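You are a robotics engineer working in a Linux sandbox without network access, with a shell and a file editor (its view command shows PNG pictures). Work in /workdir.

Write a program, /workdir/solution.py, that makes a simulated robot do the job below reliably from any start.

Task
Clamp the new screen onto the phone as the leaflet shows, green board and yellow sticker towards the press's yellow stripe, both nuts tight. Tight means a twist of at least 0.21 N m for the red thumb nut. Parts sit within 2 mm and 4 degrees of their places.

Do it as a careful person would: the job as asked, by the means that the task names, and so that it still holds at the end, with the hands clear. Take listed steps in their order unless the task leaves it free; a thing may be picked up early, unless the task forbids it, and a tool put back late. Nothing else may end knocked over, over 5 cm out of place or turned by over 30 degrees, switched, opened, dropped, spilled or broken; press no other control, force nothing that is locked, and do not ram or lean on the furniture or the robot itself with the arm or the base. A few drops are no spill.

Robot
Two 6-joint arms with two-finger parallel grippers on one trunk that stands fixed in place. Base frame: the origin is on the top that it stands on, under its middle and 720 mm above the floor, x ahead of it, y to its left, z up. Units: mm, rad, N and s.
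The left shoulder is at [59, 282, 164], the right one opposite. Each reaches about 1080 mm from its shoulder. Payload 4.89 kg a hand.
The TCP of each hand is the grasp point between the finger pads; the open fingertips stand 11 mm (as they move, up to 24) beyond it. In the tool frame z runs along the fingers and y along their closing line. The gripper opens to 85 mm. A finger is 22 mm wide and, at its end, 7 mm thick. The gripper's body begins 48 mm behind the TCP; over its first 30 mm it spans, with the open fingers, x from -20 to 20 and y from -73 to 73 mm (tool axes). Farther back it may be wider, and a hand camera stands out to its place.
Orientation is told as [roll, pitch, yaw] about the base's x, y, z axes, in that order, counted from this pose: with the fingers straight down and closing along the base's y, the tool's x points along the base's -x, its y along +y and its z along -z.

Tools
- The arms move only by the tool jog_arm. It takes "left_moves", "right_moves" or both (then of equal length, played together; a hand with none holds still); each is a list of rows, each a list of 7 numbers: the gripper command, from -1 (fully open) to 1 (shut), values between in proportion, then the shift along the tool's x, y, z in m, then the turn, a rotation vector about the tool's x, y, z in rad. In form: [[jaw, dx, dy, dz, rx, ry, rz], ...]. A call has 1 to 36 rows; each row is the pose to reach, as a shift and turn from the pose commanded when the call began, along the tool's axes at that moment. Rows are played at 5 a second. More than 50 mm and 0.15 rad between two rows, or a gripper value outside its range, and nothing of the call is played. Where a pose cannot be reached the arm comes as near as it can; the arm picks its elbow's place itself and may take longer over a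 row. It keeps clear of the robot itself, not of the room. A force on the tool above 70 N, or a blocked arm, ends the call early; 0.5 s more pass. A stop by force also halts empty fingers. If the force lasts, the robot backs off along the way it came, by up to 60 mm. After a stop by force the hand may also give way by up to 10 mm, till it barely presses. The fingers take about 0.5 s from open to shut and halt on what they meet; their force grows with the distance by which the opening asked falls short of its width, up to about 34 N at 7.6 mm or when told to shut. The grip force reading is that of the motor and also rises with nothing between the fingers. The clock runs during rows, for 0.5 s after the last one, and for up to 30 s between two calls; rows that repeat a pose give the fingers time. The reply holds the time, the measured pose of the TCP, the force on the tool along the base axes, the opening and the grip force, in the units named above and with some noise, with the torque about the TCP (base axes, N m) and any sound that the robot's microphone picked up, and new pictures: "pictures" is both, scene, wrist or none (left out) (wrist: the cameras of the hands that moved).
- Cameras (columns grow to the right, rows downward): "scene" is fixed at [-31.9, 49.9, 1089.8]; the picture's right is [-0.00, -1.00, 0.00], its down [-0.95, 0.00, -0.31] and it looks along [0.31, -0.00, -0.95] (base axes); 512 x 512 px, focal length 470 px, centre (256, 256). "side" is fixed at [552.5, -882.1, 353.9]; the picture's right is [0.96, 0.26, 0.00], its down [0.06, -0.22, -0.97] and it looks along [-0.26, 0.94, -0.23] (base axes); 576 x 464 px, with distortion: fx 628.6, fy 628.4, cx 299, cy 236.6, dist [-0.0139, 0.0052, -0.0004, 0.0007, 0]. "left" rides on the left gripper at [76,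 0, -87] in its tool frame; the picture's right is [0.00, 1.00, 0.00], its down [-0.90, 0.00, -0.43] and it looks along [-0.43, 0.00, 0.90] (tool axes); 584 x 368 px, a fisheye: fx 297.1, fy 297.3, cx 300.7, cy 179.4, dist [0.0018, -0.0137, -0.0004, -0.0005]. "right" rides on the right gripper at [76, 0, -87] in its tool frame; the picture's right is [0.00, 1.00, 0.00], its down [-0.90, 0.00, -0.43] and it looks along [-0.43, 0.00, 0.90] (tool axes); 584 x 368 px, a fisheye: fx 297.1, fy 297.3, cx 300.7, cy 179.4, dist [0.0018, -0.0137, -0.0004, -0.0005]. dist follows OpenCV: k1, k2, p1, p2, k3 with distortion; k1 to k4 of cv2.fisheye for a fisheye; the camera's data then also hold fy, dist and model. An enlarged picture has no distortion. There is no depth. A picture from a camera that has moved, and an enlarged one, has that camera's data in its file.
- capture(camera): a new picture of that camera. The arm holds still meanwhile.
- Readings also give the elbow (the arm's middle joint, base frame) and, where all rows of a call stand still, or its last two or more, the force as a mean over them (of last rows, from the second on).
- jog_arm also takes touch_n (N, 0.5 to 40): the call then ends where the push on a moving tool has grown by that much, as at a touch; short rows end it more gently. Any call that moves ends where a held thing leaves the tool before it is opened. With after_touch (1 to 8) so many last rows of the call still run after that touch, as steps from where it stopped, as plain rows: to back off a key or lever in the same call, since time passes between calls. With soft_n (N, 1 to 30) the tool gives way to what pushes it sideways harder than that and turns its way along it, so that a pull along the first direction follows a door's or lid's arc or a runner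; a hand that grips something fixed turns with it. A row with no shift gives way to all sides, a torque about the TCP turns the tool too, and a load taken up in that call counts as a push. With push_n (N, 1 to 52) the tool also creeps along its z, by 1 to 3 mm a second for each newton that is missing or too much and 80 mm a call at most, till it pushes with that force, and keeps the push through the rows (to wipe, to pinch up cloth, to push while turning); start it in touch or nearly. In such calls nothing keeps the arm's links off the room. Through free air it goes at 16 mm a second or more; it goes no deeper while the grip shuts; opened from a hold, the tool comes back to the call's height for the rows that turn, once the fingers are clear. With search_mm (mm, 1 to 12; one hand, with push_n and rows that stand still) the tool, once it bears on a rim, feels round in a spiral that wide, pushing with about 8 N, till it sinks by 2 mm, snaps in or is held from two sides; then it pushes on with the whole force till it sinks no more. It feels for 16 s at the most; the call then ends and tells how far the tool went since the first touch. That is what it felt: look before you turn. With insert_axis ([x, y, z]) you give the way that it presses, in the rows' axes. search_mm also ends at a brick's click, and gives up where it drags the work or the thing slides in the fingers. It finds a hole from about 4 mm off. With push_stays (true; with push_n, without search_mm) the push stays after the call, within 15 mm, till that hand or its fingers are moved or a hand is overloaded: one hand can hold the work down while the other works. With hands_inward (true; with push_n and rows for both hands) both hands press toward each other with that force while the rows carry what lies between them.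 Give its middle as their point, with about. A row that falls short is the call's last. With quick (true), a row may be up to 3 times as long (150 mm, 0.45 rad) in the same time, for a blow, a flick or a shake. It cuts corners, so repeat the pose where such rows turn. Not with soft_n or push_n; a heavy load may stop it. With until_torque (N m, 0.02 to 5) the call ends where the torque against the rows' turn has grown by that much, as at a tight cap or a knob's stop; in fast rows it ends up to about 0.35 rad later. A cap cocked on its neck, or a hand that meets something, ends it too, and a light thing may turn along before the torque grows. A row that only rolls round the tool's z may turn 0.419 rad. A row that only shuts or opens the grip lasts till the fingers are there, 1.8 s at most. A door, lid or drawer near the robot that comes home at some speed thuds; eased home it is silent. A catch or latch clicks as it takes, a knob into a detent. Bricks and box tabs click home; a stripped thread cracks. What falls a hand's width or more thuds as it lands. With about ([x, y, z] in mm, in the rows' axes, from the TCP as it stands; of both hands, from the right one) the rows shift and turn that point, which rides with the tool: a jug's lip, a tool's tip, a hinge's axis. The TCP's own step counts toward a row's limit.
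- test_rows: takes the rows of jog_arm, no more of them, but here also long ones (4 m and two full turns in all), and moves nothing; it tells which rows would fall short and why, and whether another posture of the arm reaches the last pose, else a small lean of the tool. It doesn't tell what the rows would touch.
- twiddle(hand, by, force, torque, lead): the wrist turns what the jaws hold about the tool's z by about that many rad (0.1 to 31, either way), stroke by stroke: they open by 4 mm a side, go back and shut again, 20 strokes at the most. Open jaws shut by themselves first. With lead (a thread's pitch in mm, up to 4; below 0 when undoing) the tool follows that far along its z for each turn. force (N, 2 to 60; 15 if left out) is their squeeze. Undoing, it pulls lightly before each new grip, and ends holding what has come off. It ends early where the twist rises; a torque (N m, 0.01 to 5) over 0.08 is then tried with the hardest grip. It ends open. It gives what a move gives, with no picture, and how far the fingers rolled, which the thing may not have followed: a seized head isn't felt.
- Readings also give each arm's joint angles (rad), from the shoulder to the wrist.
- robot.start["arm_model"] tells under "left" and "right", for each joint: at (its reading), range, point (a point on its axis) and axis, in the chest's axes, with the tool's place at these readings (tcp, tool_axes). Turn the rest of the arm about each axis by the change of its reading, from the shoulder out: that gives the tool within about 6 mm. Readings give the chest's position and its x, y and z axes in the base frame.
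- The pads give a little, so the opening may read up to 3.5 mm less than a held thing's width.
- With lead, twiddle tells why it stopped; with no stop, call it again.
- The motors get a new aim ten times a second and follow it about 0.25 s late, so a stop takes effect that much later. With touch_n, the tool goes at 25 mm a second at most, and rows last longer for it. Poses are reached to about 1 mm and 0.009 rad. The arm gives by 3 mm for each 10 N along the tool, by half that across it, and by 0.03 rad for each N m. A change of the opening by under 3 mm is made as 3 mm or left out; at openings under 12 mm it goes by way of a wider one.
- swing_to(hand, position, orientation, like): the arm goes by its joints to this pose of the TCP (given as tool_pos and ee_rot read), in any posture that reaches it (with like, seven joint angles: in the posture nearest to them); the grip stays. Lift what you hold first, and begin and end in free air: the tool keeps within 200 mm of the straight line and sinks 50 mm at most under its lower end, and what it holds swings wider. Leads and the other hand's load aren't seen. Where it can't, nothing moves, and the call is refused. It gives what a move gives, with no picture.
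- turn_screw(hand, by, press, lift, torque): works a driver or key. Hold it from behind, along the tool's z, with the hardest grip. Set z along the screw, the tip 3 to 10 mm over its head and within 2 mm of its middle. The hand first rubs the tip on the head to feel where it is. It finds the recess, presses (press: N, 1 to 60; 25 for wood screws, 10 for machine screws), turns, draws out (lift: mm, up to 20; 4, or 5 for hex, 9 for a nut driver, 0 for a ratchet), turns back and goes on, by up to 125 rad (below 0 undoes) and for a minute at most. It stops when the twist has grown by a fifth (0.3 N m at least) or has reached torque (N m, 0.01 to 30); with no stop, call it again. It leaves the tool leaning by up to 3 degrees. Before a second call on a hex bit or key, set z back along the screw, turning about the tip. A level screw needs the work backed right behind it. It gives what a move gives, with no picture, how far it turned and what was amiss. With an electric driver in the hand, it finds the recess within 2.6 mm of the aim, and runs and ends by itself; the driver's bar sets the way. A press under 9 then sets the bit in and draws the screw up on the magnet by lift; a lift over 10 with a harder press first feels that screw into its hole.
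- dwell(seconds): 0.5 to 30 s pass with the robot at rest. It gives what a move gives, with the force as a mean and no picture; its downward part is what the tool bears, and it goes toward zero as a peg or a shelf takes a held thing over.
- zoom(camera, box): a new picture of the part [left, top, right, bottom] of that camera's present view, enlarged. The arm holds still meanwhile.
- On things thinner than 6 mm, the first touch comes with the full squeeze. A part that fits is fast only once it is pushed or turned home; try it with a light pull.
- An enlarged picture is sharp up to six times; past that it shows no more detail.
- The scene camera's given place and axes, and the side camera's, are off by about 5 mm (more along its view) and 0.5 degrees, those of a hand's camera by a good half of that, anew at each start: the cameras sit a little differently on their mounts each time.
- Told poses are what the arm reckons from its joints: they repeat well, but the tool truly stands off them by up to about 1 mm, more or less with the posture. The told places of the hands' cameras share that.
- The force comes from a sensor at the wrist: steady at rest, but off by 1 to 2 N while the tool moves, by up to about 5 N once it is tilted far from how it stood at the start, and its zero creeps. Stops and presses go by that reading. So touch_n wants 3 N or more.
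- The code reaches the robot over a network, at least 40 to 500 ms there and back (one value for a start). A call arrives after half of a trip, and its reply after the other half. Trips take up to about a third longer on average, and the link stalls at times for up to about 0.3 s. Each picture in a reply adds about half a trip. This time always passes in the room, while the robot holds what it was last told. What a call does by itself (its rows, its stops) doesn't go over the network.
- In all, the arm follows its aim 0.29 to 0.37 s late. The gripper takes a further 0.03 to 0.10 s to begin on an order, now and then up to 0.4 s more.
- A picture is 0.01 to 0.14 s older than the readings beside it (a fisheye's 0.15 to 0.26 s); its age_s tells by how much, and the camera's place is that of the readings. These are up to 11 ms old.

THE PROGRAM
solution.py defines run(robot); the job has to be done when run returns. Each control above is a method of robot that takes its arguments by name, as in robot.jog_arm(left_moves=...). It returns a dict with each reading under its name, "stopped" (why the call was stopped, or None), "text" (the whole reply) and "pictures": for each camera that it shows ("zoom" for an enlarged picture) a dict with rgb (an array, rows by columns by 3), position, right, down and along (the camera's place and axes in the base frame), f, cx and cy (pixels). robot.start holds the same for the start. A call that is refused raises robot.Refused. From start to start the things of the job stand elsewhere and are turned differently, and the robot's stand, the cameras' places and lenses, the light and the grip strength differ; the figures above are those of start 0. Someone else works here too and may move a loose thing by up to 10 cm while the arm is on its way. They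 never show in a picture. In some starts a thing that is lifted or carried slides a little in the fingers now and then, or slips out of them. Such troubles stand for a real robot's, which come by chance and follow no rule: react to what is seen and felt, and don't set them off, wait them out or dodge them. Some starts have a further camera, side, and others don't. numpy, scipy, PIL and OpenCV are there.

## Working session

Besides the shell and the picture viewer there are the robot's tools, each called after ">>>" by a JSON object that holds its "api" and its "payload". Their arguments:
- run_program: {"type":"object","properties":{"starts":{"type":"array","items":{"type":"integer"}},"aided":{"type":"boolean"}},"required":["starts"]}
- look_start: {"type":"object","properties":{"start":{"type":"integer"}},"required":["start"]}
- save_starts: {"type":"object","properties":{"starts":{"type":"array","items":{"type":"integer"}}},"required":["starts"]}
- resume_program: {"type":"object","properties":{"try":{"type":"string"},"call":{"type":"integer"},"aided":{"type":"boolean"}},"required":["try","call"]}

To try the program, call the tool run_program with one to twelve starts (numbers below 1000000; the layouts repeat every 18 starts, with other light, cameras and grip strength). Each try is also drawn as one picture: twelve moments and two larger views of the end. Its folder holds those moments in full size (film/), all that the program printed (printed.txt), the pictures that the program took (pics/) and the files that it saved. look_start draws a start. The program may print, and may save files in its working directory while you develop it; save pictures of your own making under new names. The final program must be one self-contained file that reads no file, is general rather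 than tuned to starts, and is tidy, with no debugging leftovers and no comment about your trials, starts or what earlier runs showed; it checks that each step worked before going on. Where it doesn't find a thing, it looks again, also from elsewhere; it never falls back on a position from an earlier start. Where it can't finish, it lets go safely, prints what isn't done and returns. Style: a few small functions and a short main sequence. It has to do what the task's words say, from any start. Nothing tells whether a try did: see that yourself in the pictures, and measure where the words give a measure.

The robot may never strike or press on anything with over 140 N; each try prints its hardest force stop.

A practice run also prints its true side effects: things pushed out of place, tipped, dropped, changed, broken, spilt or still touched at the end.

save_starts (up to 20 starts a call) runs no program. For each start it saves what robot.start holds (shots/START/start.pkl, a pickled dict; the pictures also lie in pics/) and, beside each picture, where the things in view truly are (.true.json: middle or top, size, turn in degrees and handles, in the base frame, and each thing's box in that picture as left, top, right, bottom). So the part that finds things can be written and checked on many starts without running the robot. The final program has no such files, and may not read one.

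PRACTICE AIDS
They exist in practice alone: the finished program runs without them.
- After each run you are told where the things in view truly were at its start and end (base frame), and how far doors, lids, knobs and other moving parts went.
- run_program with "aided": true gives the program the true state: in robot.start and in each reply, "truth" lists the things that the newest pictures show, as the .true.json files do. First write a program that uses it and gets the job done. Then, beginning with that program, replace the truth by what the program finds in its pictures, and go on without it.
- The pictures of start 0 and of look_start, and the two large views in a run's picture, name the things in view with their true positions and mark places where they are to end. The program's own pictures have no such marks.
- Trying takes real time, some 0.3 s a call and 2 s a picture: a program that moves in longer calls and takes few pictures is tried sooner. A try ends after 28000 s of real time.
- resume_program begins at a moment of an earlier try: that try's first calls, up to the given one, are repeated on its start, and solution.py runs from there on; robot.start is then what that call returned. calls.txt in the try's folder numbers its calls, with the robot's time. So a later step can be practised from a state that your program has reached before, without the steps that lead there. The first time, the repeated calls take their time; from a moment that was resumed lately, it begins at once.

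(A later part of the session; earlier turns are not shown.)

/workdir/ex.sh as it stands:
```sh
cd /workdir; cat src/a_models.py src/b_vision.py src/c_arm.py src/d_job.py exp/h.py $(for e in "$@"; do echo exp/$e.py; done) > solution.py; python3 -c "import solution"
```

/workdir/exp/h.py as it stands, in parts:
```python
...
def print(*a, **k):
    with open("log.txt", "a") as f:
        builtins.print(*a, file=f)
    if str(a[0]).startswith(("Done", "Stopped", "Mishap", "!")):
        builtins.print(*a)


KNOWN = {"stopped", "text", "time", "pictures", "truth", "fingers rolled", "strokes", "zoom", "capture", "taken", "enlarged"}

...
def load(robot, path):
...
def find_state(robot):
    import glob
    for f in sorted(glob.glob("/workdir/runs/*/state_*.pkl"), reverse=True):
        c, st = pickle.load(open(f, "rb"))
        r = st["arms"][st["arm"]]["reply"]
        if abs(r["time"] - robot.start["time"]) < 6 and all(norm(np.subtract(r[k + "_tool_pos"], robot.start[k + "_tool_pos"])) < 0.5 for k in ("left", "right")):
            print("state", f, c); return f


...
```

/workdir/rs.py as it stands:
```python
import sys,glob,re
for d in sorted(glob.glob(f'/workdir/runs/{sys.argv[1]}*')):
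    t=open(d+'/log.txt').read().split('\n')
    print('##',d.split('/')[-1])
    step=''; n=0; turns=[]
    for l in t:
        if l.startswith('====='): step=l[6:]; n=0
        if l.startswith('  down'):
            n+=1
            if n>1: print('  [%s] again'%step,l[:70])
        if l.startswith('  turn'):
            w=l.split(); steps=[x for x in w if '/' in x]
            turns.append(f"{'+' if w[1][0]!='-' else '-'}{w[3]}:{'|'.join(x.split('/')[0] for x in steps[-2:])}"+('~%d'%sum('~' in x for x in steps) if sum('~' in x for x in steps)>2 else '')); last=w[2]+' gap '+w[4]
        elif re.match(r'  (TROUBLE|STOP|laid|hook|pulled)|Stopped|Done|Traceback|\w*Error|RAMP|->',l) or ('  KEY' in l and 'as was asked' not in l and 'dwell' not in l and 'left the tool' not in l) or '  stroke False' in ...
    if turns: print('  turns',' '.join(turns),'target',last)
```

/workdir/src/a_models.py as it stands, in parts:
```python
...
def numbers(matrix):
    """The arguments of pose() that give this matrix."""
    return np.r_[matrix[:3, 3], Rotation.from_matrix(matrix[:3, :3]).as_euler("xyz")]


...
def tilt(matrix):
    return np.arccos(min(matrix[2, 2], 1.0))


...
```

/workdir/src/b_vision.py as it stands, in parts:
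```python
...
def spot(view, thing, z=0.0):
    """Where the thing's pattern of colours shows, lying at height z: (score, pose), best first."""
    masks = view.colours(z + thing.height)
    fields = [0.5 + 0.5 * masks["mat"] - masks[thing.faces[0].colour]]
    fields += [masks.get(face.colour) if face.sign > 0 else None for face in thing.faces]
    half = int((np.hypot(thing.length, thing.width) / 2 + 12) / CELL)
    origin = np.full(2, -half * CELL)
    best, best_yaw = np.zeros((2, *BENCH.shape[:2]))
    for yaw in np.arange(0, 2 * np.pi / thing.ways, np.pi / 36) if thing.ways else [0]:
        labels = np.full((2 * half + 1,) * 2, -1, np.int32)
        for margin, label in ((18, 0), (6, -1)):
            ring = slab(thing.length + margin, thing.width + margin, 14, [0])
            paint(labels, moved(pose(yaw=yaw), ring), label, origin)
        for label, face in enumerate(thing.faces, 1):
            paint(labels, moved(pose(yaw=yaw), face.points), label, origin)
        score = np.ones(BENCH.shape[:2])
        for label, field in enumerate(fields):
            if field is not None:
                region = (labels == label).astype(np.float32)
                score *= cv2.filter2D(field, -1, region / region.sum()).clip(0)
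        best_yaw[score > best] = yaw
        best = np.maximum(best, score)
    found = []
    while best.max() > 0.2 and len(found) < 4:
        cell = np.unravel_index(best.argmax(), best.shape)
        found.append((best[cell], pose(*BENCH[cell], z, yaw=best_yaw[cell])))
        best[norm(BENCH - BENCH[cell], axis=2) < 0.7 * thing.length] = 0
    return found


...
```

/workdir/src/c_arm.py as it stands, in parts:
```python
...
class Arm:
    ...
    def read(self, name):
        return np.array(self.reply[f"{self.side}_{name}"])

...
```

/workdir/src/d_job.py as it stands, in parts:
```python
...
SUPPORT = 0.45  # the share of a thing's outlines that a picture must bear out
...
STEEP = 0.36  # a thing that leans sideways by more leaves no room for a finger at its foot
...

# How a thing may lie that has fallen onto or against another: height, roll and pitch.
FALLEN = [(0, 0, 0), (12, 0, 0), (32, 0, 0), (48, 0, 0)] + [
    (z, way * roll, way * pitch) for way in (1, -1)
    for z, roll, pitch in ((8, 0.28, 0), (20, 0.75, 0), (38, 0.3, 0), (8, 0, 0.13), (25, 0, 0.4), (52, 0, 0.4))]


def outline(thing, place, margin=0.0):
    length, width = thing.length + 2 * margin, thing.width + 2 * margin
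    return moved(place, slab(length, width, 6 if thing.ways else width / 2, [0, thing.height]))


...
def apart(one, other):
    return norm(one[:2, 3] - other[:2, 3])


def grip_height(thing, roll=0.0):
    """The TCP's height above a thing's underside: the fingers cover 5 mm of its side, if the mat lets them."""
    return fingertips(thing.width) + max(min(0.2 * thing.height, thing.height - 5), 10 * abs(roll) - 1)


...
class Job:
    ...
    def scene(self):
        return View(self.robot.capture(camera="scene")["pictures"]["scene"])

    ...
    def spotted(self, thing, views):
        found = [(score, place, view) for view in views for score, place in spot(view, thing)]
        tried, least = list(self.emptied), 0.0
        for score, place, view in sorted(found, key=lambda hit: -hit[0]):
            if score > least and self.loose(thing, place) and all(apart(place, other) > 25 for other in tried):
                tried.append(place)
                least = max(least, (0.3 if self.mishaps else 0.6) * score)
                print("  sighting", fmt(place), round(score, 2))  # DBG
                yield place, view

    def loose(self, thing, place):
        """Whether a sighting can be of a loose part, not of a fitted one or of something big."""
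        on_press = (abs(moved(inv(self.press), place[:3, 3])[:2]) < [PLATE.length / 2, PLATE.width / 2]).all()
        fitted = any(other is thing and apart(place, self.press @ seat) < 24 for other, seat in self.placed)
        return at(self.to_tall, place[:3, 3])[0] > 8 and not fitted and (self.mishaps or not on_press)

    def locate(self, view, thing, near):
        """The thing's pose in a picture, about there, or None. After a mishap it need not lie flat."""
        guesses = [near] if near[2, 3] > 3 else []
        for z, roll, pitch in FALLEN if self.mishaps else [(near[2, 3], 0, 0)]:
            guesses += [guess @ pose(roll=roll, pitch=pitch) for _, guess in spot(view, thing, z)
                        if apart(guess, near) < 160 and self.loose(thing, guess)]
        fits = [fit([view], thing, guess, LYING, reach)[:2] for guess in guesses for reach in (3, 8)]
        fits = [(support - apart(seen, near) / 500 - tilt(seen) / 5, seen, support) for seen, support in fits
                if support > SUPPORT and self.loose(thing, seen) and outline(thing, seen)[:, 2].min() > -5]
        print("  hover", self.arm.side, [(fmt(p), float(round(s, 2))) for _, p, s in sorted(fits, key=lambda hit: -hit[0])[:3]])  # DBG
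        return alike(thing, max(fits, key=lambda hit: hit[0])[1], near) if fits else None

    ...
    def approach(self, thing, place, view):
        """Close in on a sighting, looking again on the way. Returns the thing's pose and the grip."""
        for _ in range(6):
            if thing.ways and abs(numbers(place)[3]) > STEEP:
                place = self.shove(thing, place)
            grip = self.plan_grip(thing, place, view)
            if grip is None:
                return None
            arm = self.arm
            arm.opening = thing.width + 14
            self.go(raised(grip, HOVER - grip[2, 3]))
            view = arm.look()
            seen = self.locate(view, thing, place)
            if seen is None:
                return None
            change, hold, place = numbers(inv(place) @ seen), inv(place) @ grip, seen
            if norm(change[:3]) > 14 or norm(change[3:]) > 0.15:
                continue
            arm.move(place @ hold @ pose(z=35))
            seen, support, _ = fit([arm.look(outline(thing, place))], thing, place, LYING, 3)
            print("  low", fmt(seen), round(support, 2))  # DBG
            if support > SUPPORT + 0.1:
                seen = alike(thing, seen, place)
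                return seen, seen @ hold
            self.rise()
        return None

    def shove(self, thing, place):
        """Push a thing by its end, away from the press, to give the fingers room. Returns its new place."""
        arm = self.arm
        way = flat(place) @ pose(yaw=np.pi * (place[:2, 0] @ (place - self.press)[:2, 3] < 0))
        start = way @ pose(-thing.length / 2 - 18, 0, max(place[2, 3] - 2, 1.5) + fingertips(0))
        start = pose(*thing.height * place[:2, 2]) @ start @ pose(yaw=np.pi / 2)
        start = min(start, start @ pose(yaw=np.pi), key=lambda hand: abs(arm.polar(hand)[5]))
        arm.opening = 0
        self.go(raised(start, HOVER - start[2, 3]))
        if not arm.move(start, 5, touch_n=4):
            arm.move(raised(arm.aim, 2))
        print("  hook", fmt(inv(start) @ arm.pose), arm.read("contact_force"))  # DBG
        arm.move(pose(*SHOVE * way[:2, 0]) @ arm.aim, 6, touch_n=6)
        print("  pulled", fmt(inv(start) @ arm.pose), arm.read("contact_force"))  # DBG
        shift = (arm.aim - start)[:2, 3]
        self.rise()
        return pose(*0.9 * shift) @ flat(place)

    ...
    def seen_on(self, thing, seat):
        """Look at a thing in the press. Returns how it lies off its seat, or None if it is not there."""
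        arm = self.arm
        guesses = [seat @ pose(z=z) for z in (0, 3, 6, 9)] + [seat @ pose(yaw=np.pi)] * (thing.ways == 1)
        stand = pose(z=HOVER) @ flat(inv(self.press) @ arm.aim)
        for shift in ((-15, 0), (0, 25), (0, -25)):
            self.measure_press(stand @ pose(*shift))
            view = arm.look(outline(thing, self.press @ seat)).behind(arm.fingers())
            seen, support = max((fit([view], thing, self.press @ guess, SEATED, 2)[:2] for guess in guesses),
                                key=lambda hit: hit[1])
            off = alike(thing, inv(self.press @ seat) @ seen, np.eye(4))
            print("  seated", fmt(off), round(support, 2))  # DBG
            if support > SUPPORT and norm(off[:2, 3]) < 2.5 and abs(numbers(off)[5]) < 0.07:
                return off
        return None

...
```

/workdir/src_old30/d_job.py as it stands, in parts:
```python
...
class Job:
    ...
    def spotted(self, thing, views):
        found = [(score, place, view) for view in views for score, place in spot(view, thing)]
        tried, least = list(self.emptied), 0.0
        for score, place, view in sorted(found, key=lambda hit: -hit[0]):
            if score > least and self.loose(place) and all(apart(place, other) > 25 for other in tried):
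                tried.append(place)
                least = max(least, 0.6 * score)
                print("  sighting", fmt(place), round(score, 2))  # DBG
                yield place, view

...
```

```bash
cd /workdir; grep -E "DROP|fell|trouble|picked|sighting|plan|STOP|grip \[|hook|pulled|hover|low" runs/038_start8/log.txt | cut -c1-100 | awk '/plan/{printf "(%s %s %s)", $2,$3,$4; next} {print}' | sed -n '5,75p'; python3 - <<'E'
import json,glob,numpy as np
R={}
for f in glob.glob('/workdir/shots/*/pics/*scene.true.json'):
    t=json.load(open(f)); t=t if isinstance(t,list) else t.get('things',t)
    p=[e for e in t if e['name']=='screen press']
    if not p: continue
    p=np.array(p[0]['centre'])
    for e in t: R.setdefault(e['name'],[]).append(np.r_[e['centre'][:2],np.array(e['centre'])[:2]-p[:2],e['size'][2]])
for k,v in R.items():
    v=np.array(v); print(k,len(v),v.min(0)[:4],v.max(0))
E
```

```text
! DROP (0, 50, 0) [([222.0, 62.0, 23.0], 90.0, 52)]
  sighting [230.00 66.00 0.00 | 0.00 0.00 90.00] 0.42
(right 36 0)  hover right [('[229.93 61.19 23.23 | -41.48 -0.50 90.00]', 0.59), ('[229.89 60.96 22.54 | -41.29 -
  hook [-0.21 0.38 -0.03 | 0.00 -0.11 -0.12] [-0.3  1.   1.6]
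  pulled [-0.21 130.18 0.27 | 0.00 -0.11 -0.12] [-0.2  0.6  1.1]
(left 14 30)  hover left [('[197.83 127.75 -0.09 | -0.38 0.30 90.07]', 0.98), ('[197.83 127.75 -0.08 | -0.38 0.2
(left 38 48)  hover left [('[197.93 127.90 -0.50 | -0.10 0.29 90.08]', 0.99), ('[197.87 127.88 -0.57 | 0.40 0.31
  low [198.43 127.44 -0.22 | 0.07 0.28 90.03] 0.99
  hook [-0.11 0.11 0.10 | 0.06 0.00 0.08] [0.1 0.3 0.3]
  pulled [-0.15 93.51 0.20 | 0.06 0.00 0.08] [ 0.1  0.6 -0.3]
! trouble the fingers met something beside the pressure bar [([199.0, 220.0, 5.0], 90.0, 0)]
  sighting [198.00 306.00 0.00 | 0.00 0.00 90.00] 0.22
  sighting [198.00 334.00 0.00 | 0.00 0.00 90.00] 0.21
  sighting [196.00 214.00 0.00 | 0.00 0.00 90.00] 0.88
(right 8 0)  hover right [('[198.48 219.18 0.09 | 0.41 0.20 90.42]', 0.84), ('[198.54 219.17 0.01 | -0.09 0.14 
  low [198.37 219.41 0.01 | 0.25 0.09 90.44] 0.99
  grip [0.26 0.29 -23.59 | 0.14 -0.02 0.03] 50.0 28.8 [-0.3 -0.4  1.4]
  STOP 355 jog_arm stopped in row 4 (right hand): the held thing left the tool; the commanded pose i
! picked 2 [0.13 0.19 -23.73 | 0.04 -0.11 -0.00] 587
! DROP (0, 10, 0) [([198.0, 219.0, 5.0], 91.0, 0)]
  sighting [192.00 342.00 0.00 | 0.00 0.00 95.00] 0.21
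  sighting [194.00 214.00 0.00 | 0.00 0.00 90.00] 0.84
(right 1 0)  hover right [('[197.58 218.71 0.51 | 0.10 0.19 90.88]', 0.83), ('[197.59 218.73 0.63 | -0.03 0.30 
  low [197.46 218.41 0.01 | 0.11 0.12 90.82] 0.98
  grip [0.41 -0.21 -23.09 | -0.00 0.12 -0.05] 50.0 28.1 [-1.6 -0.7  3. ]
! picked 1 [0.76 0.11 -23.31 | -0.03 0.02 -0.04] 202
! DROP (0, 0, 1.0) [([273.0, 60.0, 43.0], -32.0, 0)]
  sighting [354.00 22.00 0.00 | 0.00 0.00 145.00] 0.37
(right 13 -30)  hover right [('[276.27 57.49 38.45 | -0.45 -1.09 147.33]', 0.66), ('[276.15 57.59 38.28 | -0.91 -1
(right 60 0)  hover right [('[273.02 60.07 38.03 | -0.21 -0.39 147.62]', 0.82), ('[273.02 60.07 38.02 | -0.22 -0
  low [272.66 60.00 37.70 | -0.17 -0.22 147.70] 0.99
  grip [0.04 0.01 -23.60 | 0.00 -0.11 -0.01] 50.0 29.0 [ 0.2 -0.2  1.9]
! picked 1 [-0.39 0.03 -23.61 | -0.01 -0.06 -0.02] 84
! DROP (10, -30, 0.3) [([335.0, 72.0, 14.0], -90.0, 23)]
  sighting [334.00 74.00 0.00 | 0.00 0.00 90.00] 0.66
(right 34 0)  hover right [('[332.48 71.23 11.02 | 21.59 0.94 90.04]', 0.77), ('[332.80 70.84 7.60 | 18.13 -0.77
  hook [0.35 -0.08 -0.02 | -0.23 0.00 -0.15] [-0.5 -0.5  2.3]
  pulled [-0.05 129.62 0.48 | -0.23 0.00 -0.15] [-0.4 -1.   1.9]
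(left 9 15)  hover left [('[344.25 114.82 -0.12 | 0.55 0.20 90.25]', 0.99), ('[344.14 114.89 0.03 | 1.42 0.15 9
(left 32 0)  hover left [('[344.36 114.74 -0.55 | -0.04 0.26 90.25]', 1.0), ('[344.36 114.75 -0.60 | -0.05 0.29
  low [345.02 114.56 -0.39 | 0.09 0.18 90.26] 1.0
  hook [0.21 0.01 0.50 | -0.11 -0.11 -0.15] [ 0.5 -0.7  0.6]
  pulled [0.21 21.41 0.90 | -0.11 -0.11 -0.15] [ 0.5 -0.8 -0.2]
! trouble the fingers met something beside the pressure bar [([345.0, 135.0, 5.0], -90.0, 0)]
  sighting [344.00 134.00 0.00 | 0.00 0.00 90.00] 0.82
(left 42 -15)  hover left [('[344.52 135.03 -0.57 | 0.21 0.26 90.13]', 1.0), ('[344.52 134.96 -0.41 | 0.23 0.09 9
  low [345.06 134.77 -0.36 | 0.21 0.20 90.11] 1.0
  hook [0.47 -0.50 0.40 | -0.17 -0.11 -0.11] [ 0.4 -0.6  0. ]
  pulled [-0.19 20.70 0.20 | -0.17 -0.11 -0.11] [ 0.7 -1.1  0.1]
! trouble the fingers met something beside the pressure bar [([346.0, 153.0, 5.0], -90.0, 0)]
  sighting [344.00 152.00 0.00 | 0.00 0.00 90.00] 0.84
(left 35 15)  hover left [('[345.16 152.47 -0.38 | -0.02 0.31 89.93]', 0.99), ('[345.16 152.48 -0.39 | -0.02 0.3
  low [345.39 152.45 -0.18 | 0.06 0.26 89.96] 1.0
  hook [0.27 -0.40 0.00 | -0.11 -0.17 0.04] [ 0.4 -0.8  0.3]
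  pulled [0.33 62.60 0.90 | -0.11 -0.17 0.04] [ 0.3 -0.3 -0.1]
! trouble the fingers met something beside the pressure bar [([346.0, 212.0, 5.0], -90.0, 0)]
  sighting [344.00 210.00 0.00 | 0.00 0.00 90.00] 0.86
(left 14 30)  hover left [('[344.97 211.30 -0.42 | -0.06 0.51 89.94]', 0.96), ('[345.09 211.32 -0.29 | -1.11 0.4
  low [345.41 211.52 -0.33 | 0.00 0.25 89.97] 1.0
  grip [30.18 0.26 -23.03 | -0.11 0.25 179.98] 50.0 28.7 [-0.4 -0.3  2.9]
! picked 4 [29.99 -0.14 -23.07 | -0.10 -0.12 179.95] 347
```

```bash
cd /workdir; ls shots/0 shots/0/* | head -20; python3 - <<'E'
import json,glob,numpy as np
R={}
for f in glob.glob('/workdir/shots/*/**/*scene*.true.json',recursive=True)+glob.glob('/workdir/pics/**/*scene*.true.json',recursive=True):
    t=json.load(open(f)); t=t if isinstance(t,list) else t.get('things',t)
    p=[e for e in t if e['name']=='screen press']
    if not p: continue
    p=np.array(p[0]['centre'])
    for e in t: R.setdefault(e['name'],[]).append(np.r_[e['centre'][:2],np.array(e['centre'])[:2]-p[:2],e['size'][2]])
for k,v in R.items():
    v=np.array(v); print(k,len(v),v.min(0)[:4],v.max(0))
E
grep -h seated runs/028_start{3,6,8,11}/printed.txt runs/023_start{0,13,17}/printed.txt | awk '{print $NF}' | sort -n | head -12 | tr '\n' ' '
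```

```text
shots/0/start.pkl

shots/0:
pics
start.pkl

shots/0/pics:
000_left.json
000_left.png
000_left.true.json
000_right.json
000_right.png
000_right.true.json
000_scene.json
000_scene.png
000_scene.true.json
000_side.json
000_side.png
000_side.true.json
0.68 0.68 0.68 0.68 0.69 0.69 0.7 0.71 0.72 0.72 0.72 0.72 
```

```bash
cd /workdir; head -c 500 shots/0/pics/000_scene.true.json; python3 - <<'E'
import json,glob,numpy as np
R={}
for d in glob.glob('/workdir/shots/*/pics'):
    T=[]
    for f in glob.glob(d+'/*.true.json'):
        t=json.load(open(f)); T+=t if isinstance(t,list) else [v for v in t.values() if isinstance(v,list)][0]
    key=[k for k in T[0] if k in('centre','middle')][0]
    p=[e for e in T if e['name']=='screen press']
    if not p: continue
    p=np.array(p[0][key])
    for e in T:
        if key in e: R.setdefault(e['name'],[]).append(np.r_[e[key][:2],np.array(e[key])[:2]-p[:2],e['size'][2]])
for k,v in R.items():
    v=np.array(v); print(k,len(v),v.min(0)[:4],v.max(0))
E
```

```text
{"time_s": 0.0, "things": [{"name": "red press pad", "centre": [136.0, 119.0, 3.0], "size": [128.0, 58.0, 6.0], "yaw": 15.0, "tilt": 0, "foot_top_z": [0.0, 6.0], "box": [211, 303, 249, 363]}, {"name": "white phone body", "centre": [415.0, 293.0, 4.0], "size": [128.0, 58.0, 8.0], "yaw": -160.0, "tilt": 0, "foot_top_z": [0.0, 8.0], "box": [141, 195, 177, 248]}, {"name": "new phone screen", "centre": [474.0, 66.0, 10.0], "size": [128.0, 58.0, 4.0], "yaw": -89.0, "tilt": 0, "foot_top_z": [8.0, 12.0]
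```

```bash
cd /workdir; cat > t_rng.py <<'E'
import json,glob,numpy as np
R={}
for d in glob.glob('/workdir/shots/*/pics'):
    T=[]
    for f in glob.glob(d+'/*.true.json'): T+=json.load(open(f))['things']
    p=[e for e in T if e['name']=='red press pad']
    p=[e for e in T if e['name']=='screen press']
    p=np.array(p[0]['centre']) if p else np.full(3,np.nan)
    for e in T:
        if 'centre' in e: R.setdefault(e['name'],[]).append(np.r_[e['centre'][:2],np.array(e['centre'])[:2]-p[:2],e['size'][2]])
for k,v in R.items():
    v=np.array(v); print(k,len(v),np.nanmin(v,0)[:2],np.nanmax(v,0)[[0,1,4]])
E
python3 t_rng.py 2>/dev/null
```

```text
red press pad 232 [ 42. 119.] [393. 366.   6.]
white phone body 232 [ 94. -58.] [476. 395.   8.]
new phone screen 232 [357. -91.] [477. 125.   4.]
blue press pad 232 [  13. -215.] [329. -42.   6.]
gold pressure bar 232 [291. -37.] [384. 218.  10.]
white collar 464 [  25. -278.] [544. 195.   9.]
red thumb nut 464 [  35. -276.] [521. 148.  15.]
screen press leaflet 232 [565. -82.] [628. 142. 265.]
small white monitor 228 [ 455. -435.] [ 505. -335.   78.]
monitor rest 212 [ 455. -435.] [ 505. -335.   18.]
screen rest 72 [402. -31.] [477. 125.   8.]
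black thumb nut 436 [ 315. -330.] [ 423. -230.   15.]
short orange spacer 212 [ 380. -407.] [ 430. -307.   20.]
long black spacer 116 [ 380. -475.] [ 430. -375.   55.]
gold board clamp 40 [ 255. -330.] [ 305. -279.    8.]
keypad mobile leaflet 16 [459. 740.] [509. 790. 265.]
orange ringer 8 [250. 545.] [300. 595.   6.]
```

```bash
cd /workdir; python3 - <<'E'
def edit(p, pairs):
    s=open(p).read()
    for a,b in pairs:
        assert s.count(a)==1, (s.count(a), a)
        s=s.replace(a,b)
    open(p,'w').write(s)
edit('src/b_vision.py',[('''    fields = [0.5 + 0.5 * masks["mat"] - masks[thing.faces[0].colour]]
''','''    plain = len({face.colour for face in thing.faces}) == 1  # then it must stand out from its ground
    fields = [0.5 + 0.5 * masks["mat"] - plain * masks[thing.faces[0].colour]]
''')])
edit('src/d_job.py',[
('''        for z, roll, pitch in FALLEN if self.mishaps else [(near[2, 3], 0, 0)]:
''','''        for z, roll, pitch in (STACKED + LEANING * (thing.ways > 0)) if self.mishaps else [(near[2, 3], 0, 0)]:
'''),
('''        fits = [(support - apart(seen, near) / 500 - tilt(seen) / 5, seen, support) for seen, support in fits
                if support > SUPPORT and self.loose(thing, seen) and outline(thing, seen)[:, 2].min() > -5]
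''','''        fits = [(support - tilt(seen) / 5 - abs(seen[2, 3]) / 300 - apart(seen, near) / 500, seen, support) for seen, support in fits
                if support > SUPPORT + tilt(seen) / 8 and self.loose(thing, seen) and could_lie(thing, seen)]
'''),
('''# How a thing may lie that has fallen onto or against another: height, roll and pitch.
FALLEN = [(0, 0, 0), (12, 0, 0), (32, 0, 0), (48, 0, 0)] + [
    (z, way * roll, way * pitch) for way in (1, -1)
    for z, roll, pitch in ((8, 0.28, 0), (20, 0.75, 0), (38, 0.3, 0), (8, 0, 0.13), (25, 0, 0.4), (52, 0, 0.4))]
''','''# How a thing may lie that has fallen onto or against another: height, roll and pitch.
STACKED = [(0, 0, 0), (14, 0, 0), (34, 0, 0), (48, 0, 0)]
LEANING = [(z, way * roll, way * pitch) for way in (1, -1) for z, roll, pitch in (
    (8, 0.28, 0), (20, 0.75, 0), (38, 0.3, 0), (8, 0, 0.13), (25, 0, 0.4), (52, 0, 0.4))]
'''),
('''def grip_height(''','''def could_lie(thing, place):
    return -5 < outline(thing, place)[:, 2].min() < 52 and tilt(place) < (1.1 if thing.ways else 0.2)


def grip_height('''),
('''            if thing.ways and abs(numbers(place)[3]) > STEEP:''','''            if abs(numbers(place)[3]) > STEEP or tilt(place) > 0.6:'''),
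('''6, touch_n=6)
        print("  pulled"''','''6, touch_n=11)
        print("  pulled"'''),
('''            if support > SUPPORT and norm(off[:2, 3]) < 2.5''','''            if support > SUPPORT + 0.12 and norm(off[:2, 3]) < 2.5'''),
('''        tried, least = list(self.emptied), 0.0
''','''        tried, least = list(self.emptied), 0.25 if thing.ways else 0.4
'''),
('''least = max(least, (0.3 if self.mishaps else 0.6) * score)''','''least = max(least, 0.6 * score)'''),
])
edit('exp/h.py',[('''KNOWN = {''','''KNOWN = {"hardest press of base, trunk or arm so far", "stops so far", '''),
('''< 0.5 for k in''','''< 3 for k in''')])
E
bash ex.sh
```

```text
(no output)
```

>>> {"api": "run_program", "payload": {"starts": [1,4,5,7,9,10,12,15], "aided": true}}

```text
start 1: the program ran to its end; ended at 204 s after 60 calls; force stops 0; side effects: none; picture: runs/041_start1/film.png
truly, at the start (base frame, mm): red press pad middle [92.0, 172.0, 3.0], turned 124.0 degrees; white phone body middle [307.0, 189.0, 4.0], turned -171.0 degrees; new phone screen middle [418.0, 16.0, 10.0], turned -93.0 degrees; blue press pad middle [98.0, -126.0, 3.0], turned -66.0 degrees; gold pressure bar middle [327.0, 9.0, 5.0], turned -93.0 degrees; white collar middle [340.0, -131.0, 5.0], turned 58.0 degrees; white collar middle [403.0, -218.0, 5.0], turned -81.0 degrees; red thumb nut middle [185.0, -174.0, 8.0], turned -113.0 degrees; red thumb nut middle [285.0, -177.0, 8.0], turned -58.0 degrees; screen press leaflet middle [574.0, 10.0, 133.0], turned -90.0 degrees; small white monitor middle [455.0, -435.0, 43.0], turned -90.0 degrees; monitor rest middle [455.0, -435.0, 9.0], turned -90.0 degrees; black thumb nut middle [373.0, -330.0, 8.0], turned -90.0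 degrees; short orange spacer middle [380.0, -407.0, 10.0], turned -90.0 degrees; long black spacer middle [380.0, -475.0, 28.0], turned -90.0 degrees; black thumb nut middle [315.0, -330.0, 8.0], turned -90.0 degrees
truly, at the end (base frame, mm): red press pad middle [92.0, 172.0, 3.0], turned 124.0 degrees; white phone body middle [307.0, 189.0, 4.0], turned -171.0 degrees; new phone screen middle [418.0, 16.0, 10.0], turned -93.0 degrees; blue press pad middle [98.0, -126.0, 3.0], turned -66.0 degrees; gold pressure bar middle [327.0, 9.0, 5.0], turned -93.0 degrees; white collar middle [340.0, -131.0, 5.0], turned 58.0 degrees; white collar middle [403.0, -218.0, 5.0], turned -81.0 degrees; red thumb nut middle [185.0, -174.0, 8.0], turned -113.0 degrees; red thumb nut middle [285.0, -177.0, 8.0], turned -58.0 degrees
Stopped: the press could not be measured. Not done: fit the red pad, fit the phone body, fit the screen, fit the blue pad, fit the pressure bar, fit the collar, fit the collar, fit the thumb nut, fit the thumb nut, tighten the nuts.

start 4: the program ran to its end; ended at 1302 s after 619 calls; force stops 0; side effects: none; picture: runs/041_start4/film.png
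truly, at the start (base frame, mm): red press pad middle [75.0, 137.0, 3.0], turned -51.0 degrees; white phone body middle [367.0, 285.0, 4.0], turned -67.0 degrees; new phone screen middle [423.0, -19.0, 10.0], turned -89.0 degrees; blue press pad middle [107.0, -113.0, 3.0], turned -86.0 degrees; gold pressure bar middle [342.0, 161.0, 5.0], turned 178.0 degrees; white collar middle [371.0, 92.0, 5.0], turned 42.0 degrees; white collar middle [319.0, 73.0, 5.0], turned 157.0 degrees; red thumb nut middle [414.0, -214.0, 8.0], turned 76.0 degrees; red thumb nut middle [353.0, -158.0, 8.0], turned 17.0 degrees; screen press leaflet middle [575.0, -16.0, 133.0], turned -93.0 degrees; screen rest middle [423.0, -19.0, 4.0], turned -89.0 degrees; black thumb nut middle [373.0, -330.0, 8.0], turned -90.0 degrees; small white monitor middle [455.0, -435.0, 43.0], turned -90.0 degrees; black thumb nut middle [315.0, -330.0, 8.0], turned -90.0 degrees
truly, at the end (base frame, mm): red press pad middle [220.0, 10.0, 19.0], turned -90.0 degrees; white phone body middle [220.0, 9.0, 26.0], turned -90.0 degrees; new phone screen middle [220.0, 10.0, 30.0], turned -90.0 degrees; blue press pad middle [220.0, 10.0, 35.0], turned -90.0 degrees; gold pressure bar middle [220.0, 10.0, 43.0], turned 90.0 degrees; white collar middle [220.0, -76.0, 52.0], turned -155.0 degrees; white collar middle [220.0, 95.0, 52.0], turned -38.0 degrees; red thumb nut middle [221.0, -76.0, 64.0], turned -48.0 degrees; red thumb nut middle [220.0, 96.0, 64.0], turned 129.0 degrees
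Done: the screen is clamped and both nuts are tight.

start 5: the program ran to its end; ended at 1026 s after 567 calls; force stops 0; side effects: none; picture: runs/041_start5/film.png
truly, at the start (base frame, mm): red press pad middle [101.0, 166.0, 3.0], turned -79.0 degrees; white phone body middle [276.0, 273.0, 4.0], turned 94.0 degrees; new phone screen middle [465.0, 82.0, 10.0], turned -89.0 degrees; blue press pad middle [96.0, -140.0, 3.0], turned 51.0 degrees; gold pressure bar middle [382.0, 198.0, 5.0], turned -87.0 degrees; white collar middle [437.0, -107.0, 5.0], turned -117.0 degrees; white collar middle [325.0, -216.0, 5.0], turned -153.0 degrees; red thumb nut middle [361.0, -59.0, 8.0], turned 80.0 degrees; red thumb nut middle [368.0, 52.0, 8.0], turned 159.0 degrees; screen press leaflet middle [614.0, -3.0, 133.0], turned -92.0 degrees; black thumb nut middle [423.0, -280.0, 8.0], turned -90.0 degrees; small white monitor middle [505.0, -385.0, 43.0], turned -90.0 degrees; black thumb nut middle [365.0, -280.0, 8.0], turned -90.0 degrees; short orange spacer middle [430.0, -357.0, 10.0], turned -90.0 degrees; monitor rest middle [505.0, -385.0, 9.0], turned -90.0 degrees; gold board clamp middle [305.0, -280.0, 4.0], turned -90.0 degrees
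truly, at the end (base frame, mm): red press pad middle [270.0, 59.0, 19.0], turned -90.0 degrees; white phone body middle [271.0, 60.0, 26.0], turned -90.0 degrees; new phone screen middle [271.0, 60.0, 30.0], turned -90.0 degrees; blue press pad middle [271.0, 59.0, 35.0], turned 90.0 degrees; gold pressure bar middle [270.0, 60.0, 43.0], turned -90.0 degrees; white collar middle [271.0, -26.0, 52.0], turned 111.0 degrees; white collar middle [271.0, 145.0, 52.0], turned -77.0 degrees; red thumb nut middle [271.0, 145.0, 64.0], turned -142.0 degrees; red thumb nut middle [271.0, -27.0, 64.0], turned -65.0 degrees
Done: the screen is clamped and both nuts are tight.

start 7: the program ran to its end; ended at 1273 s after 637 calls; force stops 0; side effects: none; picture: runs/041_start7/film.png
truly, at the start (base frame, mm): red press pad middle [245.0, 274.0, 3.0], turned -60.0 degrees; white phone body middle [162.0, 69.0, 4.0], turned 79.0 degrees; new phone screen middle [460.0, 63.0, 10.0], turned -87.0 degrees; blue press pad middle [266.0, -162.0, 3.0], turned 109.0 degrees; gold pressure bar middle [361.0, -20.0, 5.0], turned -90.0 degrees; white collar middle [426.0, -91.0, 5.0], turned 88.0 degrees; white collar middle [44.0, -114.0, 5.0], turned -26.0 degrees; red thumb nut middle [365.0, -167.0, 8.0], turned 46.0 degrees; red thumb nut middle [441.0, -170.0, 8.0], turned -167.0 degrees; small white monitor middle [505.0, -385.0, 43.0], turned -90.0 degrees; black thumb nut middle [423.0, -280.0, 8.0], turned -90.0 degrees; screen press leaflet middle [613.0, 69.0, 133.0], turned -92.0 degrees; black thumb nut middle [365.0, -280.0, 8.0], turned -90.0 degrees; short orange spacer middle [430.0, -357.0, 10.0], turned -90.0 degrees; monitor rest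 middle [505.0, -385.0, 9.0], turned -90.0 degrees; long black spacer middle [430.0, -425.0, 28.0], turned -90.0 degrees
truly, at the end (base frame, mm): red press pad middle [271.0, 59.0, 19.0], turned -90.0 degrees; white phone body middle [271.0, 60.0, 26.0], turned -90.0 degrees; new phone screen middle [271.0, 60.0, 30.0], turned -90.0 degrees; blue press pad middle [271.0, 59.0, 35.0], turned 89.0 degrees; gold pressure bar middle [271.0, 59.0, 43.0], turned -90.0 degrees; white collar middle [272.0, 145.0, 52.0], turned 133.0 degrees; white collar middle [271.0, -26.0, 52.0], turned -177.0 degrees; red thumb nut middle [271.0, -27.0, 64.0], turned 126.0 degrees; red thumb nut middle [271.0, 145.0, 64.0], turned -73.0 degrees
Mishap: the fingers met something beside the pressure bar.
Mishap: the fingers met something beside the pressure bar.
Done: the screen is clamped and both nuts are tight.

start 9: the program ran to its end; ended at 1492 s after 703 calls; force stops 0; side effects: none; picture: runs/041_start9/film.png
truly, at the start (base frame, mm): red press pad middle [101.0, 209.0, 3.0], turned 23.0 degrees; white phone body middle [350.0, 340.0, 4.0], turned 97.0 degrees; new phone screen middle [472.0, 125.0, 10.0], turned -92.0 degrees; blue press pad middle [136.0, -42.0, 3.0], turned -78.0 degrees; gold pressure bar middle [363.0, 105.0, 5.0], turned -89.0 degrees; white collar middle [240.0, -175.0, 5.0], turned 140.0 degrees; white collar middle [439.0, -176.0, 5.0], turned -164.0 degrees; red thumb nut middle [291.0, -186.0, 8.0], turned 85.0 degrees; red thumb nut middle [442.0, -112.0, 8.0], turned -128.0 degrees; black thumb nut middle [423.0, -280.0, 8.0], turned -90.0 degrees; small white monitor middle [505.0, -385.0, 43.0], turned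 -90.0 degrees; screen press leaflet middle [628.0, 92.0, 133.0], turned -90.0 degrees; black thumb nut middle [365.0, -280.0, 8.0], turned -90.0 degrees; short orange spacer middle [430.0, -357.0, 10.0], turned -90.0 degrees; monitor rest middle [505.0, -385.0, 9.0], turned -90.0 degrees; gold board clamp middle [305.0, -279.0, 4.0], turned -90.0 degrees
truly, at the end (base frame, mm): red press pad middle [271.0, 59.0, 19.0], turned -90.0 degrees; white phone body middle [271.0, 59.0, 26.0], turned -91.0 degrees; new phone screen middle [271.0, 59.0, 30.0], turned -91.0 degrees; blue press pad middle [271.0, 59.0, 35.0], turned -91.0 degrees; gold pressure bar middle [271.0, 59.0, 43.0], turned -91.0 degrees; white collar middle [269.0, -26.0, 52.0], turned -12.0 degrees; white collar middle [272.0, 145.0, 52.0], turned -91.0 degrees; red thumb nut middle [270.0, -27.0, 64.0], turned 128.0 degrees; red thumb nut middle [272.0, 145.0, 64.0], turned -56.0 degrees
Mishap: the left arm could not get through.
Mishap: the blue pad is not in the fingers.
Mishap: the blue pad is not in the fingers.
Done: the screen is clamped and both nuts are tight.

start 10: the program ran to its end; ended at 1271 s after 670 calls; force stops 0; side effects: none; picture: runs/041_start10/film.png
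truly, at the start (base frame, mm): red press pad middle [215.0, 226.0, 3.0], turned 103.0 degrees; white phone body middle [387.0, 266.0, 4.0], turned 115.0 degrees; new phone screen middle [402.0, 114.0, 10.0], turned -86.0 degrees; blue press pad middle [277.0, -215.0, 3.0], turned 171.0 degrees; gold pressure bar middle [325.0, 10.0, 5.0], turned -90.0 degrees; white collar middle [417.0, -5.0, 5.0], turned -89.0 degrees; white collar middle [381.0, -117.0, 5.0], turned -101.0 degrees; red thumb nut middle [120.0, -197.0, 8.0], turned -167.0 degrees; red thumb nut middle [407.0, -276.0, 8.0], turned 80.0 degrees; screen press leaflet middle [565.0, 92.0, 133.0], turned -91.0 degrees; black thumb nut middle [373.0, -330.0, 8.0], turned -90.0 degrees; small white monitor middle [455.0, -435.0, 43.0], turned -90.0 degrees; black thumb nut middle [315.0, -330.0, 8.0], turned -90.0 degrees; monitor rest middle [455.0, -435.0, 9.0], turned -90.0 degrees; short orange spacer middle [380.0, -407.0, 10.0], turned -90.0 degrees; long black spacer middle [380.0, -475.0, 28.0], turned -90.0 degrees
truly, at the end (base frame, mm): red press pad middle [220.0, 10.0, 19.0], turned 90.0 degrees; white phone body middle [221.0, 10.0, 26.0], turned -90.0 degrees; new phone screen middle [221.0, 10.0, 30.0], turned -90.0 degrees; blue press pad middle [221.0, 9.0, 35.0], turned -90.0 degrees; gold pressure bar middle [220.0, 10.0, 43.0], turned -90.0 degrees; white collar middle [221.0, -76.0, 52.0], turned 160.0 degrees; white collar middle [220.0, 96.0, 52.0], turned -159.0 degrees; red thumb nut middle [220.0, 96.0, 64.0], turned -32.0 degrees; red thumb nut middle [221.0, -76.0, 64.0], turned -71.0 degrees
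Mishap: the right arm could not get through.
Mishap: the pressure bar is not in the fingers.
Mishap: the collar is not in the fingers.
Done: the screen is clamped and both nuts are tight.

start 12: the program ran to its end; ended at 3432 s after 1511 calls; force stops 0; side effects: none; picture: runs/041_start12/film.png
truly, at the start (base frame, mm): red press pad middle [393.0, 332.0, 3.0], turned -90.0 degrees; white phone body middle [220.0, 395.0, 4.0], turned 129.0 degrees; new phone screen middle [468.0, 70.0, 10.0], turned -89.0 degrees; blue press pad middle [127.0, -105.0, 3.0], turned 164.0 degrees; gold pressure bar middle [378.0, 21.0, 5.0], turned -84.0 degrees; white collar middle [365.0, 195.0, 5.0], turned 29.0 degrees; white collar middle [337.0, -150.0, 5.0], turned 18.0 degrees; red thumb nut middle [175.0, 116.0, 8.0], turned -1.0 degrees; red thumb nut middle [466.0, -171.0, 8.0], turned 89.0 degrees; screen press leaflet middle [623.0, -21.0, 133.0], turned -92.0 degrees; black thumb nut middle [423.0, -280.0, 8.0], turned -90.0 degrees; small white monitor middle [505.0, -385.0, 43.0], turned -90.0 degrees; black thumb nut middle [365.0, -280.0, 8.0], turned -90.0 degrees; short orange spacer middle [430.0, -357.0, 10.0], turned -90.0 degrees; monitor rest middle [505.0, -385.0, 9.0], turned -90.0 degrees; gold board clamp middle [305.0, -279.0, 4.0], turned -90.0 degrees
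truly, at the end (base frame, mm): red press pad middle [272.0, 60.0, 19.0], turned -90.0 degrees; white phone body middle [220.0, 395.0, 4.0], turned 129.0 degrees; new phone screen middle [468.0, 70.0, 10.0], turned -89.0 degrees; blue press pad middle [127.0, -105.0, 3.0], turned 164.0 degrees; gold pressure bar middle [378.0, 21.0, 5.0], turned -84.0 degrees; white collar middle [365.0, 195.0, 5.0], turned 29.0 degrees; white collar middle [337.0, -150.0, 5.0], turned 18.0 degrees; red thumb nut middle [175.0, 116.0, 8.0], turned -1.0 degrees; red thumb nut middle [466.0, -171.0, 8.0], turned 89.0 degrees
Mishap: the phone body was not found.
Mishap: the phone body was not found.
Mishap: the phone body was not found.
Mishap: the phone body was not found.
Mishap: the phone body was not found.
Mishap: the phone body was not found.
Mishap: the phone body was not found.
Mishap: the phone body was not found.
Stopped: the phone body could not be fitted. Not done: fit the phone body, fit the screen, fit the blue pad, fit the pressure bar, fit the collar, fit the collar, fit the thumb nut, fit the thumb nut, tighten the nuts.

start 15: the program ran to its end; ended at 1402 s after 840 calls; force stops 0; side effects: none; picture: runs/041_start15/film.png
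truly, at the start (base frame, mm): red press pad middle [210.0, 303.0, 3.0], turned -73.0 degrees; white phone body middle [381.0, 252.0, 4.0], turned -22.0 degrees; new phone screen middle [419.0, -8.0, 10.0], turned -96.0 degrees; blue press pad middle [147.0, -187.0, 3.0], turned 90.0 degrees; gold pressure bar middle [325.0, 61.0, 5.0], turned -91.0 degrees; white collar middle [136.0, 71.0, 5.0], turned -17.0 degrees; white collar middle [403.0, -213.0, 5.0], turned 106.0 degrees; red thumb nut middle [405.0, 100.0, 8.0], turned 127.0 degrees; red thumb nut middle [327.0, -115.0, 8.0], turned 65.0 degrees; screen press leaflet middle [574.0, 10.0, 133.0], turned -90.0 degrees; black thumb nut middle [373.0, -330.0, 8.0], turned -90.0 degrees; small white monitor middle [455.0, -435.0, 43.0], turned -90.0 degrees; black thumb nut middle [315.0, -330.0, 8.0], turned -90.0 degrees; monitor rest middle [455.0, -435.0, 9.0], turned -90.0 degrees; short orange spacer middle [380.0, -407.0, 10.0], turned -90.0 degrees; gold board clamp middle [255.0, -330.0, 4.0], turned -90.0 degrees
truly, at the end (base frame, mm): red press pad middle [204.0, 25.0, 19.0], turned -96.0 degrees; white phone body middle [205.0, 25.0, 26.0], turned -96.0 degrees; new phone screen middle [204.0, 26.0, 30.0], turned -96.0 degrees; blue press pad middle [204.0, 25.0, 35.0], turned 85.0 degrees; gold pressure bar middle [205.0, 26.0, 43.0], turned -96.0 degrees; white collar middle [195.0, -60.0, 53.0], turned 151.0 degrees; white collar middle [214.0, 111.0, 52.0], turned 168.0 degrees; red thumb nut middle [196.0, -60.0, 65.0], turned 54.0 degrees; red thumb nut middle [213.0, 111.0, 64.0], turned 91.0 degrees
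Done: the screen is clamped and both nuts are tight.
```

```bash
cd /workdir; python3 rs.py 041
```

```text
## 041_start1
Stopped: the press could not be measured. Not done: fit the red pad, fit the phone body, fit the screen, fit the blue pad, fit the
## 041_start10
[red pad 137.5]  STOP 54 jog_arm stopped in row 5 (right hand): the held thing left the tool; the commanded pose is now the measured one
[red pad 137.5]  KEY 54 jog_arm heard thud
[red pad 137.5]  TROUBLE the right arm could not get through stopped in row 5 (right hand): the held thing left the tool; the commanded pose is n
[pressure bar 455.4]  STOP 201 jog_arm stopped in row 5 (right hand): the held thing left the tool; the commanded pose is now the measured one
[pressure bar 455.4]  TROUBLE the pressure bar is not in the fingers None
[collar 550.3]  STOP 259 jog_arm stopped in row 4 (right hand): the held thing left the tool; the commanded pose is now the measured one
[collar 550.3]  TROUBLE the collar is not in the fingers None
Done: the screen is clamped and both nuts are tight.
  turns -1.6:-2|5~12 +1.6:8|8~14 -1.18:31|40~15 +0.71:27|44~4 -0.43:21|39 +0.07:44 target 0.35 gap -0.05
## 041_start12
  [red pad 140.6] again   down True [0.14 -0.07 -0.20 | -0.01 -0.09 0.21] [-1.   0.7  0.4] [-0
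[phone body 223.4]  TROUBLE the phone body was not found None
[phone body 223.4]  TROUBLE the phone body was not found None
[phone body 223.4]  TROUBLE the phone body was not found None
[phone body 223.4]  TROUBLE the phone body was not found None
[phone body 223.4]  TROUBLE the phone body was not found None
[phone body 223.4]  TROUBLE the phone body was not found None
[phone body 223.4]  TROUBLE the phone body was not found None
[phone body 223.4]  TROUBLE the phone body was not found None
Stopped: the phone body could not be fitted. Not done: fit the phone body, fit the screen, fit the blue pad, fit the pressure bar,
## 041_start15
  [thumb nut 608.9] again   down False [-0.45 -0.20 16.91 | -0.11 0.09 -0.09] [0.4 0.3 0.1] [0.0
  [thumb nut 608.9] again   down False [1.48 -0.46 6.67 | -0.09 -1.24 -0.09] [-2.  -0.8 -0.5] [-
Done: the screen is clamped and both nuts are tight.
  turns -1.59:3|3~10 +1.6:4|4~12 -1.59:5|-4~16 +1.35:12|33~12 -0.08:42 +1.6:17|11~17 -0.99:27|46~14 +1.6:16|9~17 -1.19:24|33~16 +1.6:-10|-3~21 -0.79:27|32~7 +1.04:-10|47~7 -0.08:39 +0.27:26|59 target 0.29 gap 0.03
## 041_start4
  [screen 323.4] again   down False [-0.39 -0.66 4.10 | -0.49 2.85 0.57] [0.9 0.4 1.9] [-0.05
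  [screen 323.4] again   down False [0.20 -0.57 4.41 | -0.38 3.08 0.51] [ 1.3 -0.5  1.9] [0.0
  [screen 323.4] again   down False [-0.85 -0.76 3.90 | -0.10 2.80 0.61] [0.9 0.9 1.3] [-0.03
  [screen 323.4] again   down False [-0.35 0.80 2.56 | -0.41 0.07 0.06] [2.1 0.2 1.4] [-0.03 
  [thumb nut 837.1] again   down False [-0.11 0.19 7.88 | -0.01 -0.22 -0.25] [ 0.6 -0.4 -1.9] [ 
Done: the screen is clamped and both nuts are tight.
  turns -1.6:1|2~18 +1.59:9|10~4 -1.55:34|36~12 +0.31:16|47~4 -0.06:43 +0.36:27|50~4 target 0.35 gap 0.44
## 041_start5
  [collar 458.2] again   down False [-0.60 -0.09 26.36 | -0.13 -0.07 0.31] [ 0.8 -0.8  1.6] [
  [collar 458.2] again   down True [0.38 0.25 -0.12 | 0.20 2.90 -0.09] [ 1.2 -0.5  2.4] [0.06
Done: the screen is clamped and both nuts are tight.
  turns -1.59:3|2 +1.6:5|5 -1.11:31|33~8 +0.28:23|34 -0.35:27|34 +0.36:32|36 target 0.32 gap -0.2
## 041_start7
[pressure bar 345.2]  TROUBLE the fingers met something beside the pressure bar stopped in row 6 (right hand): the force on the tool changed by as muc
[pressure bar 345.2]  hook [-0.04 0.01 0.70 | 0.17 -0.11 0.13] [-0.2 -0.3  0.2]
[pressure bar 345.2]  pulled [-0.01 -130.29 0.60 | 0.17 -0.11 0.13] [0.1 1.  0.7]
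[pressure bar 345.2]  TROUBLE the fingers met something beside the pressure bar None
  [collar 580.7] again   down False [0.21 0.29 -0.56 | 0.02 0.63 -0.17] [-0.8 -0.2  0.5] [ 0.
  [thumb nut 783.3] again   down False [0.43 0.05 16.11 | -0.22 -0.20 0.09] [ 0.4 -1.6 -0.7] [ 0
  [thumb nut 783.3] again   down False [1.19 -0.22 6.66 | 0.09 -0.92 0.14] [-0.5 -1.  -2.9] [ 0.
Done: the screen is clamped and both nuts are tight.
  turns -1.6:2|2~20 +1.6:5|4 -1.59:9|9~19 +0.68:29|33~7 -0.07:36 +0.08:38 -0.15:27|34~3 target 0.32 gap 0.11
## 041_start9
[phone body 189.4]  STOP 87 jog_arm stopped in row 17 (left hand): the held thing left the tool; the commanded pose is now the measured one
[phone body 189.4]  KEY 87 jog_arm heard thud
[phone body 189.4]  TROUBLE the left arm could not get through stopped in row 17 (left hand): the held thing left the tool; the commanded pose is no
[phone body 189.4]  plan left 37 -15
[blue pad 421.5]  STOP 166 jog_arm stopped in row 3 (left hand): the held thing left the tool; the commanded pose is now the measured one
[blue pad 421.5]  TROUBLE the blue pad is not in the fingers None
[blue pad 421.5]  STOP 219 jog_arm stopped in row 4 (right hand): the held thing left the tool; the commanded pose is now the measured one
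[blue pad 421.5]  TROUBLE the blue pad is not in the fingers None
[blue pad 421.5]  plan right 46 -30
[blue pad 421.5]  plan right 34 0
  [collar 860.8] again   down False [0.08 -0.16 24.99 | -0.06 0.24 -0.12] [-0.4  0.9 -0.3] [-
  [collar 860.8] again   down True [0.57 0.03 -0.22 | 0.19 0.54 -0.07] [-0.2  1.1  0.6] [-0.1
  [thumb nut 1057.3] again   down False [0.03 0.28 15.85 | 0.02 0.21 -0.06] [ 0.2  1.2 -0.9] [-0.
  [thumb nut 1057.3] again   down False [1.10 -0.56 6.50 | -0.26 -1.16 -0.05] [-2.4  1.9  0.4] [-
Done: the screen is clamped and both nuts are tight.
  turns -1.6:4|5 +1.6:7|9 -0.88:32|39 +0.47:33|37 -0.12:27|43 +0.4:22|44 target 0.35 gap 0.24
```

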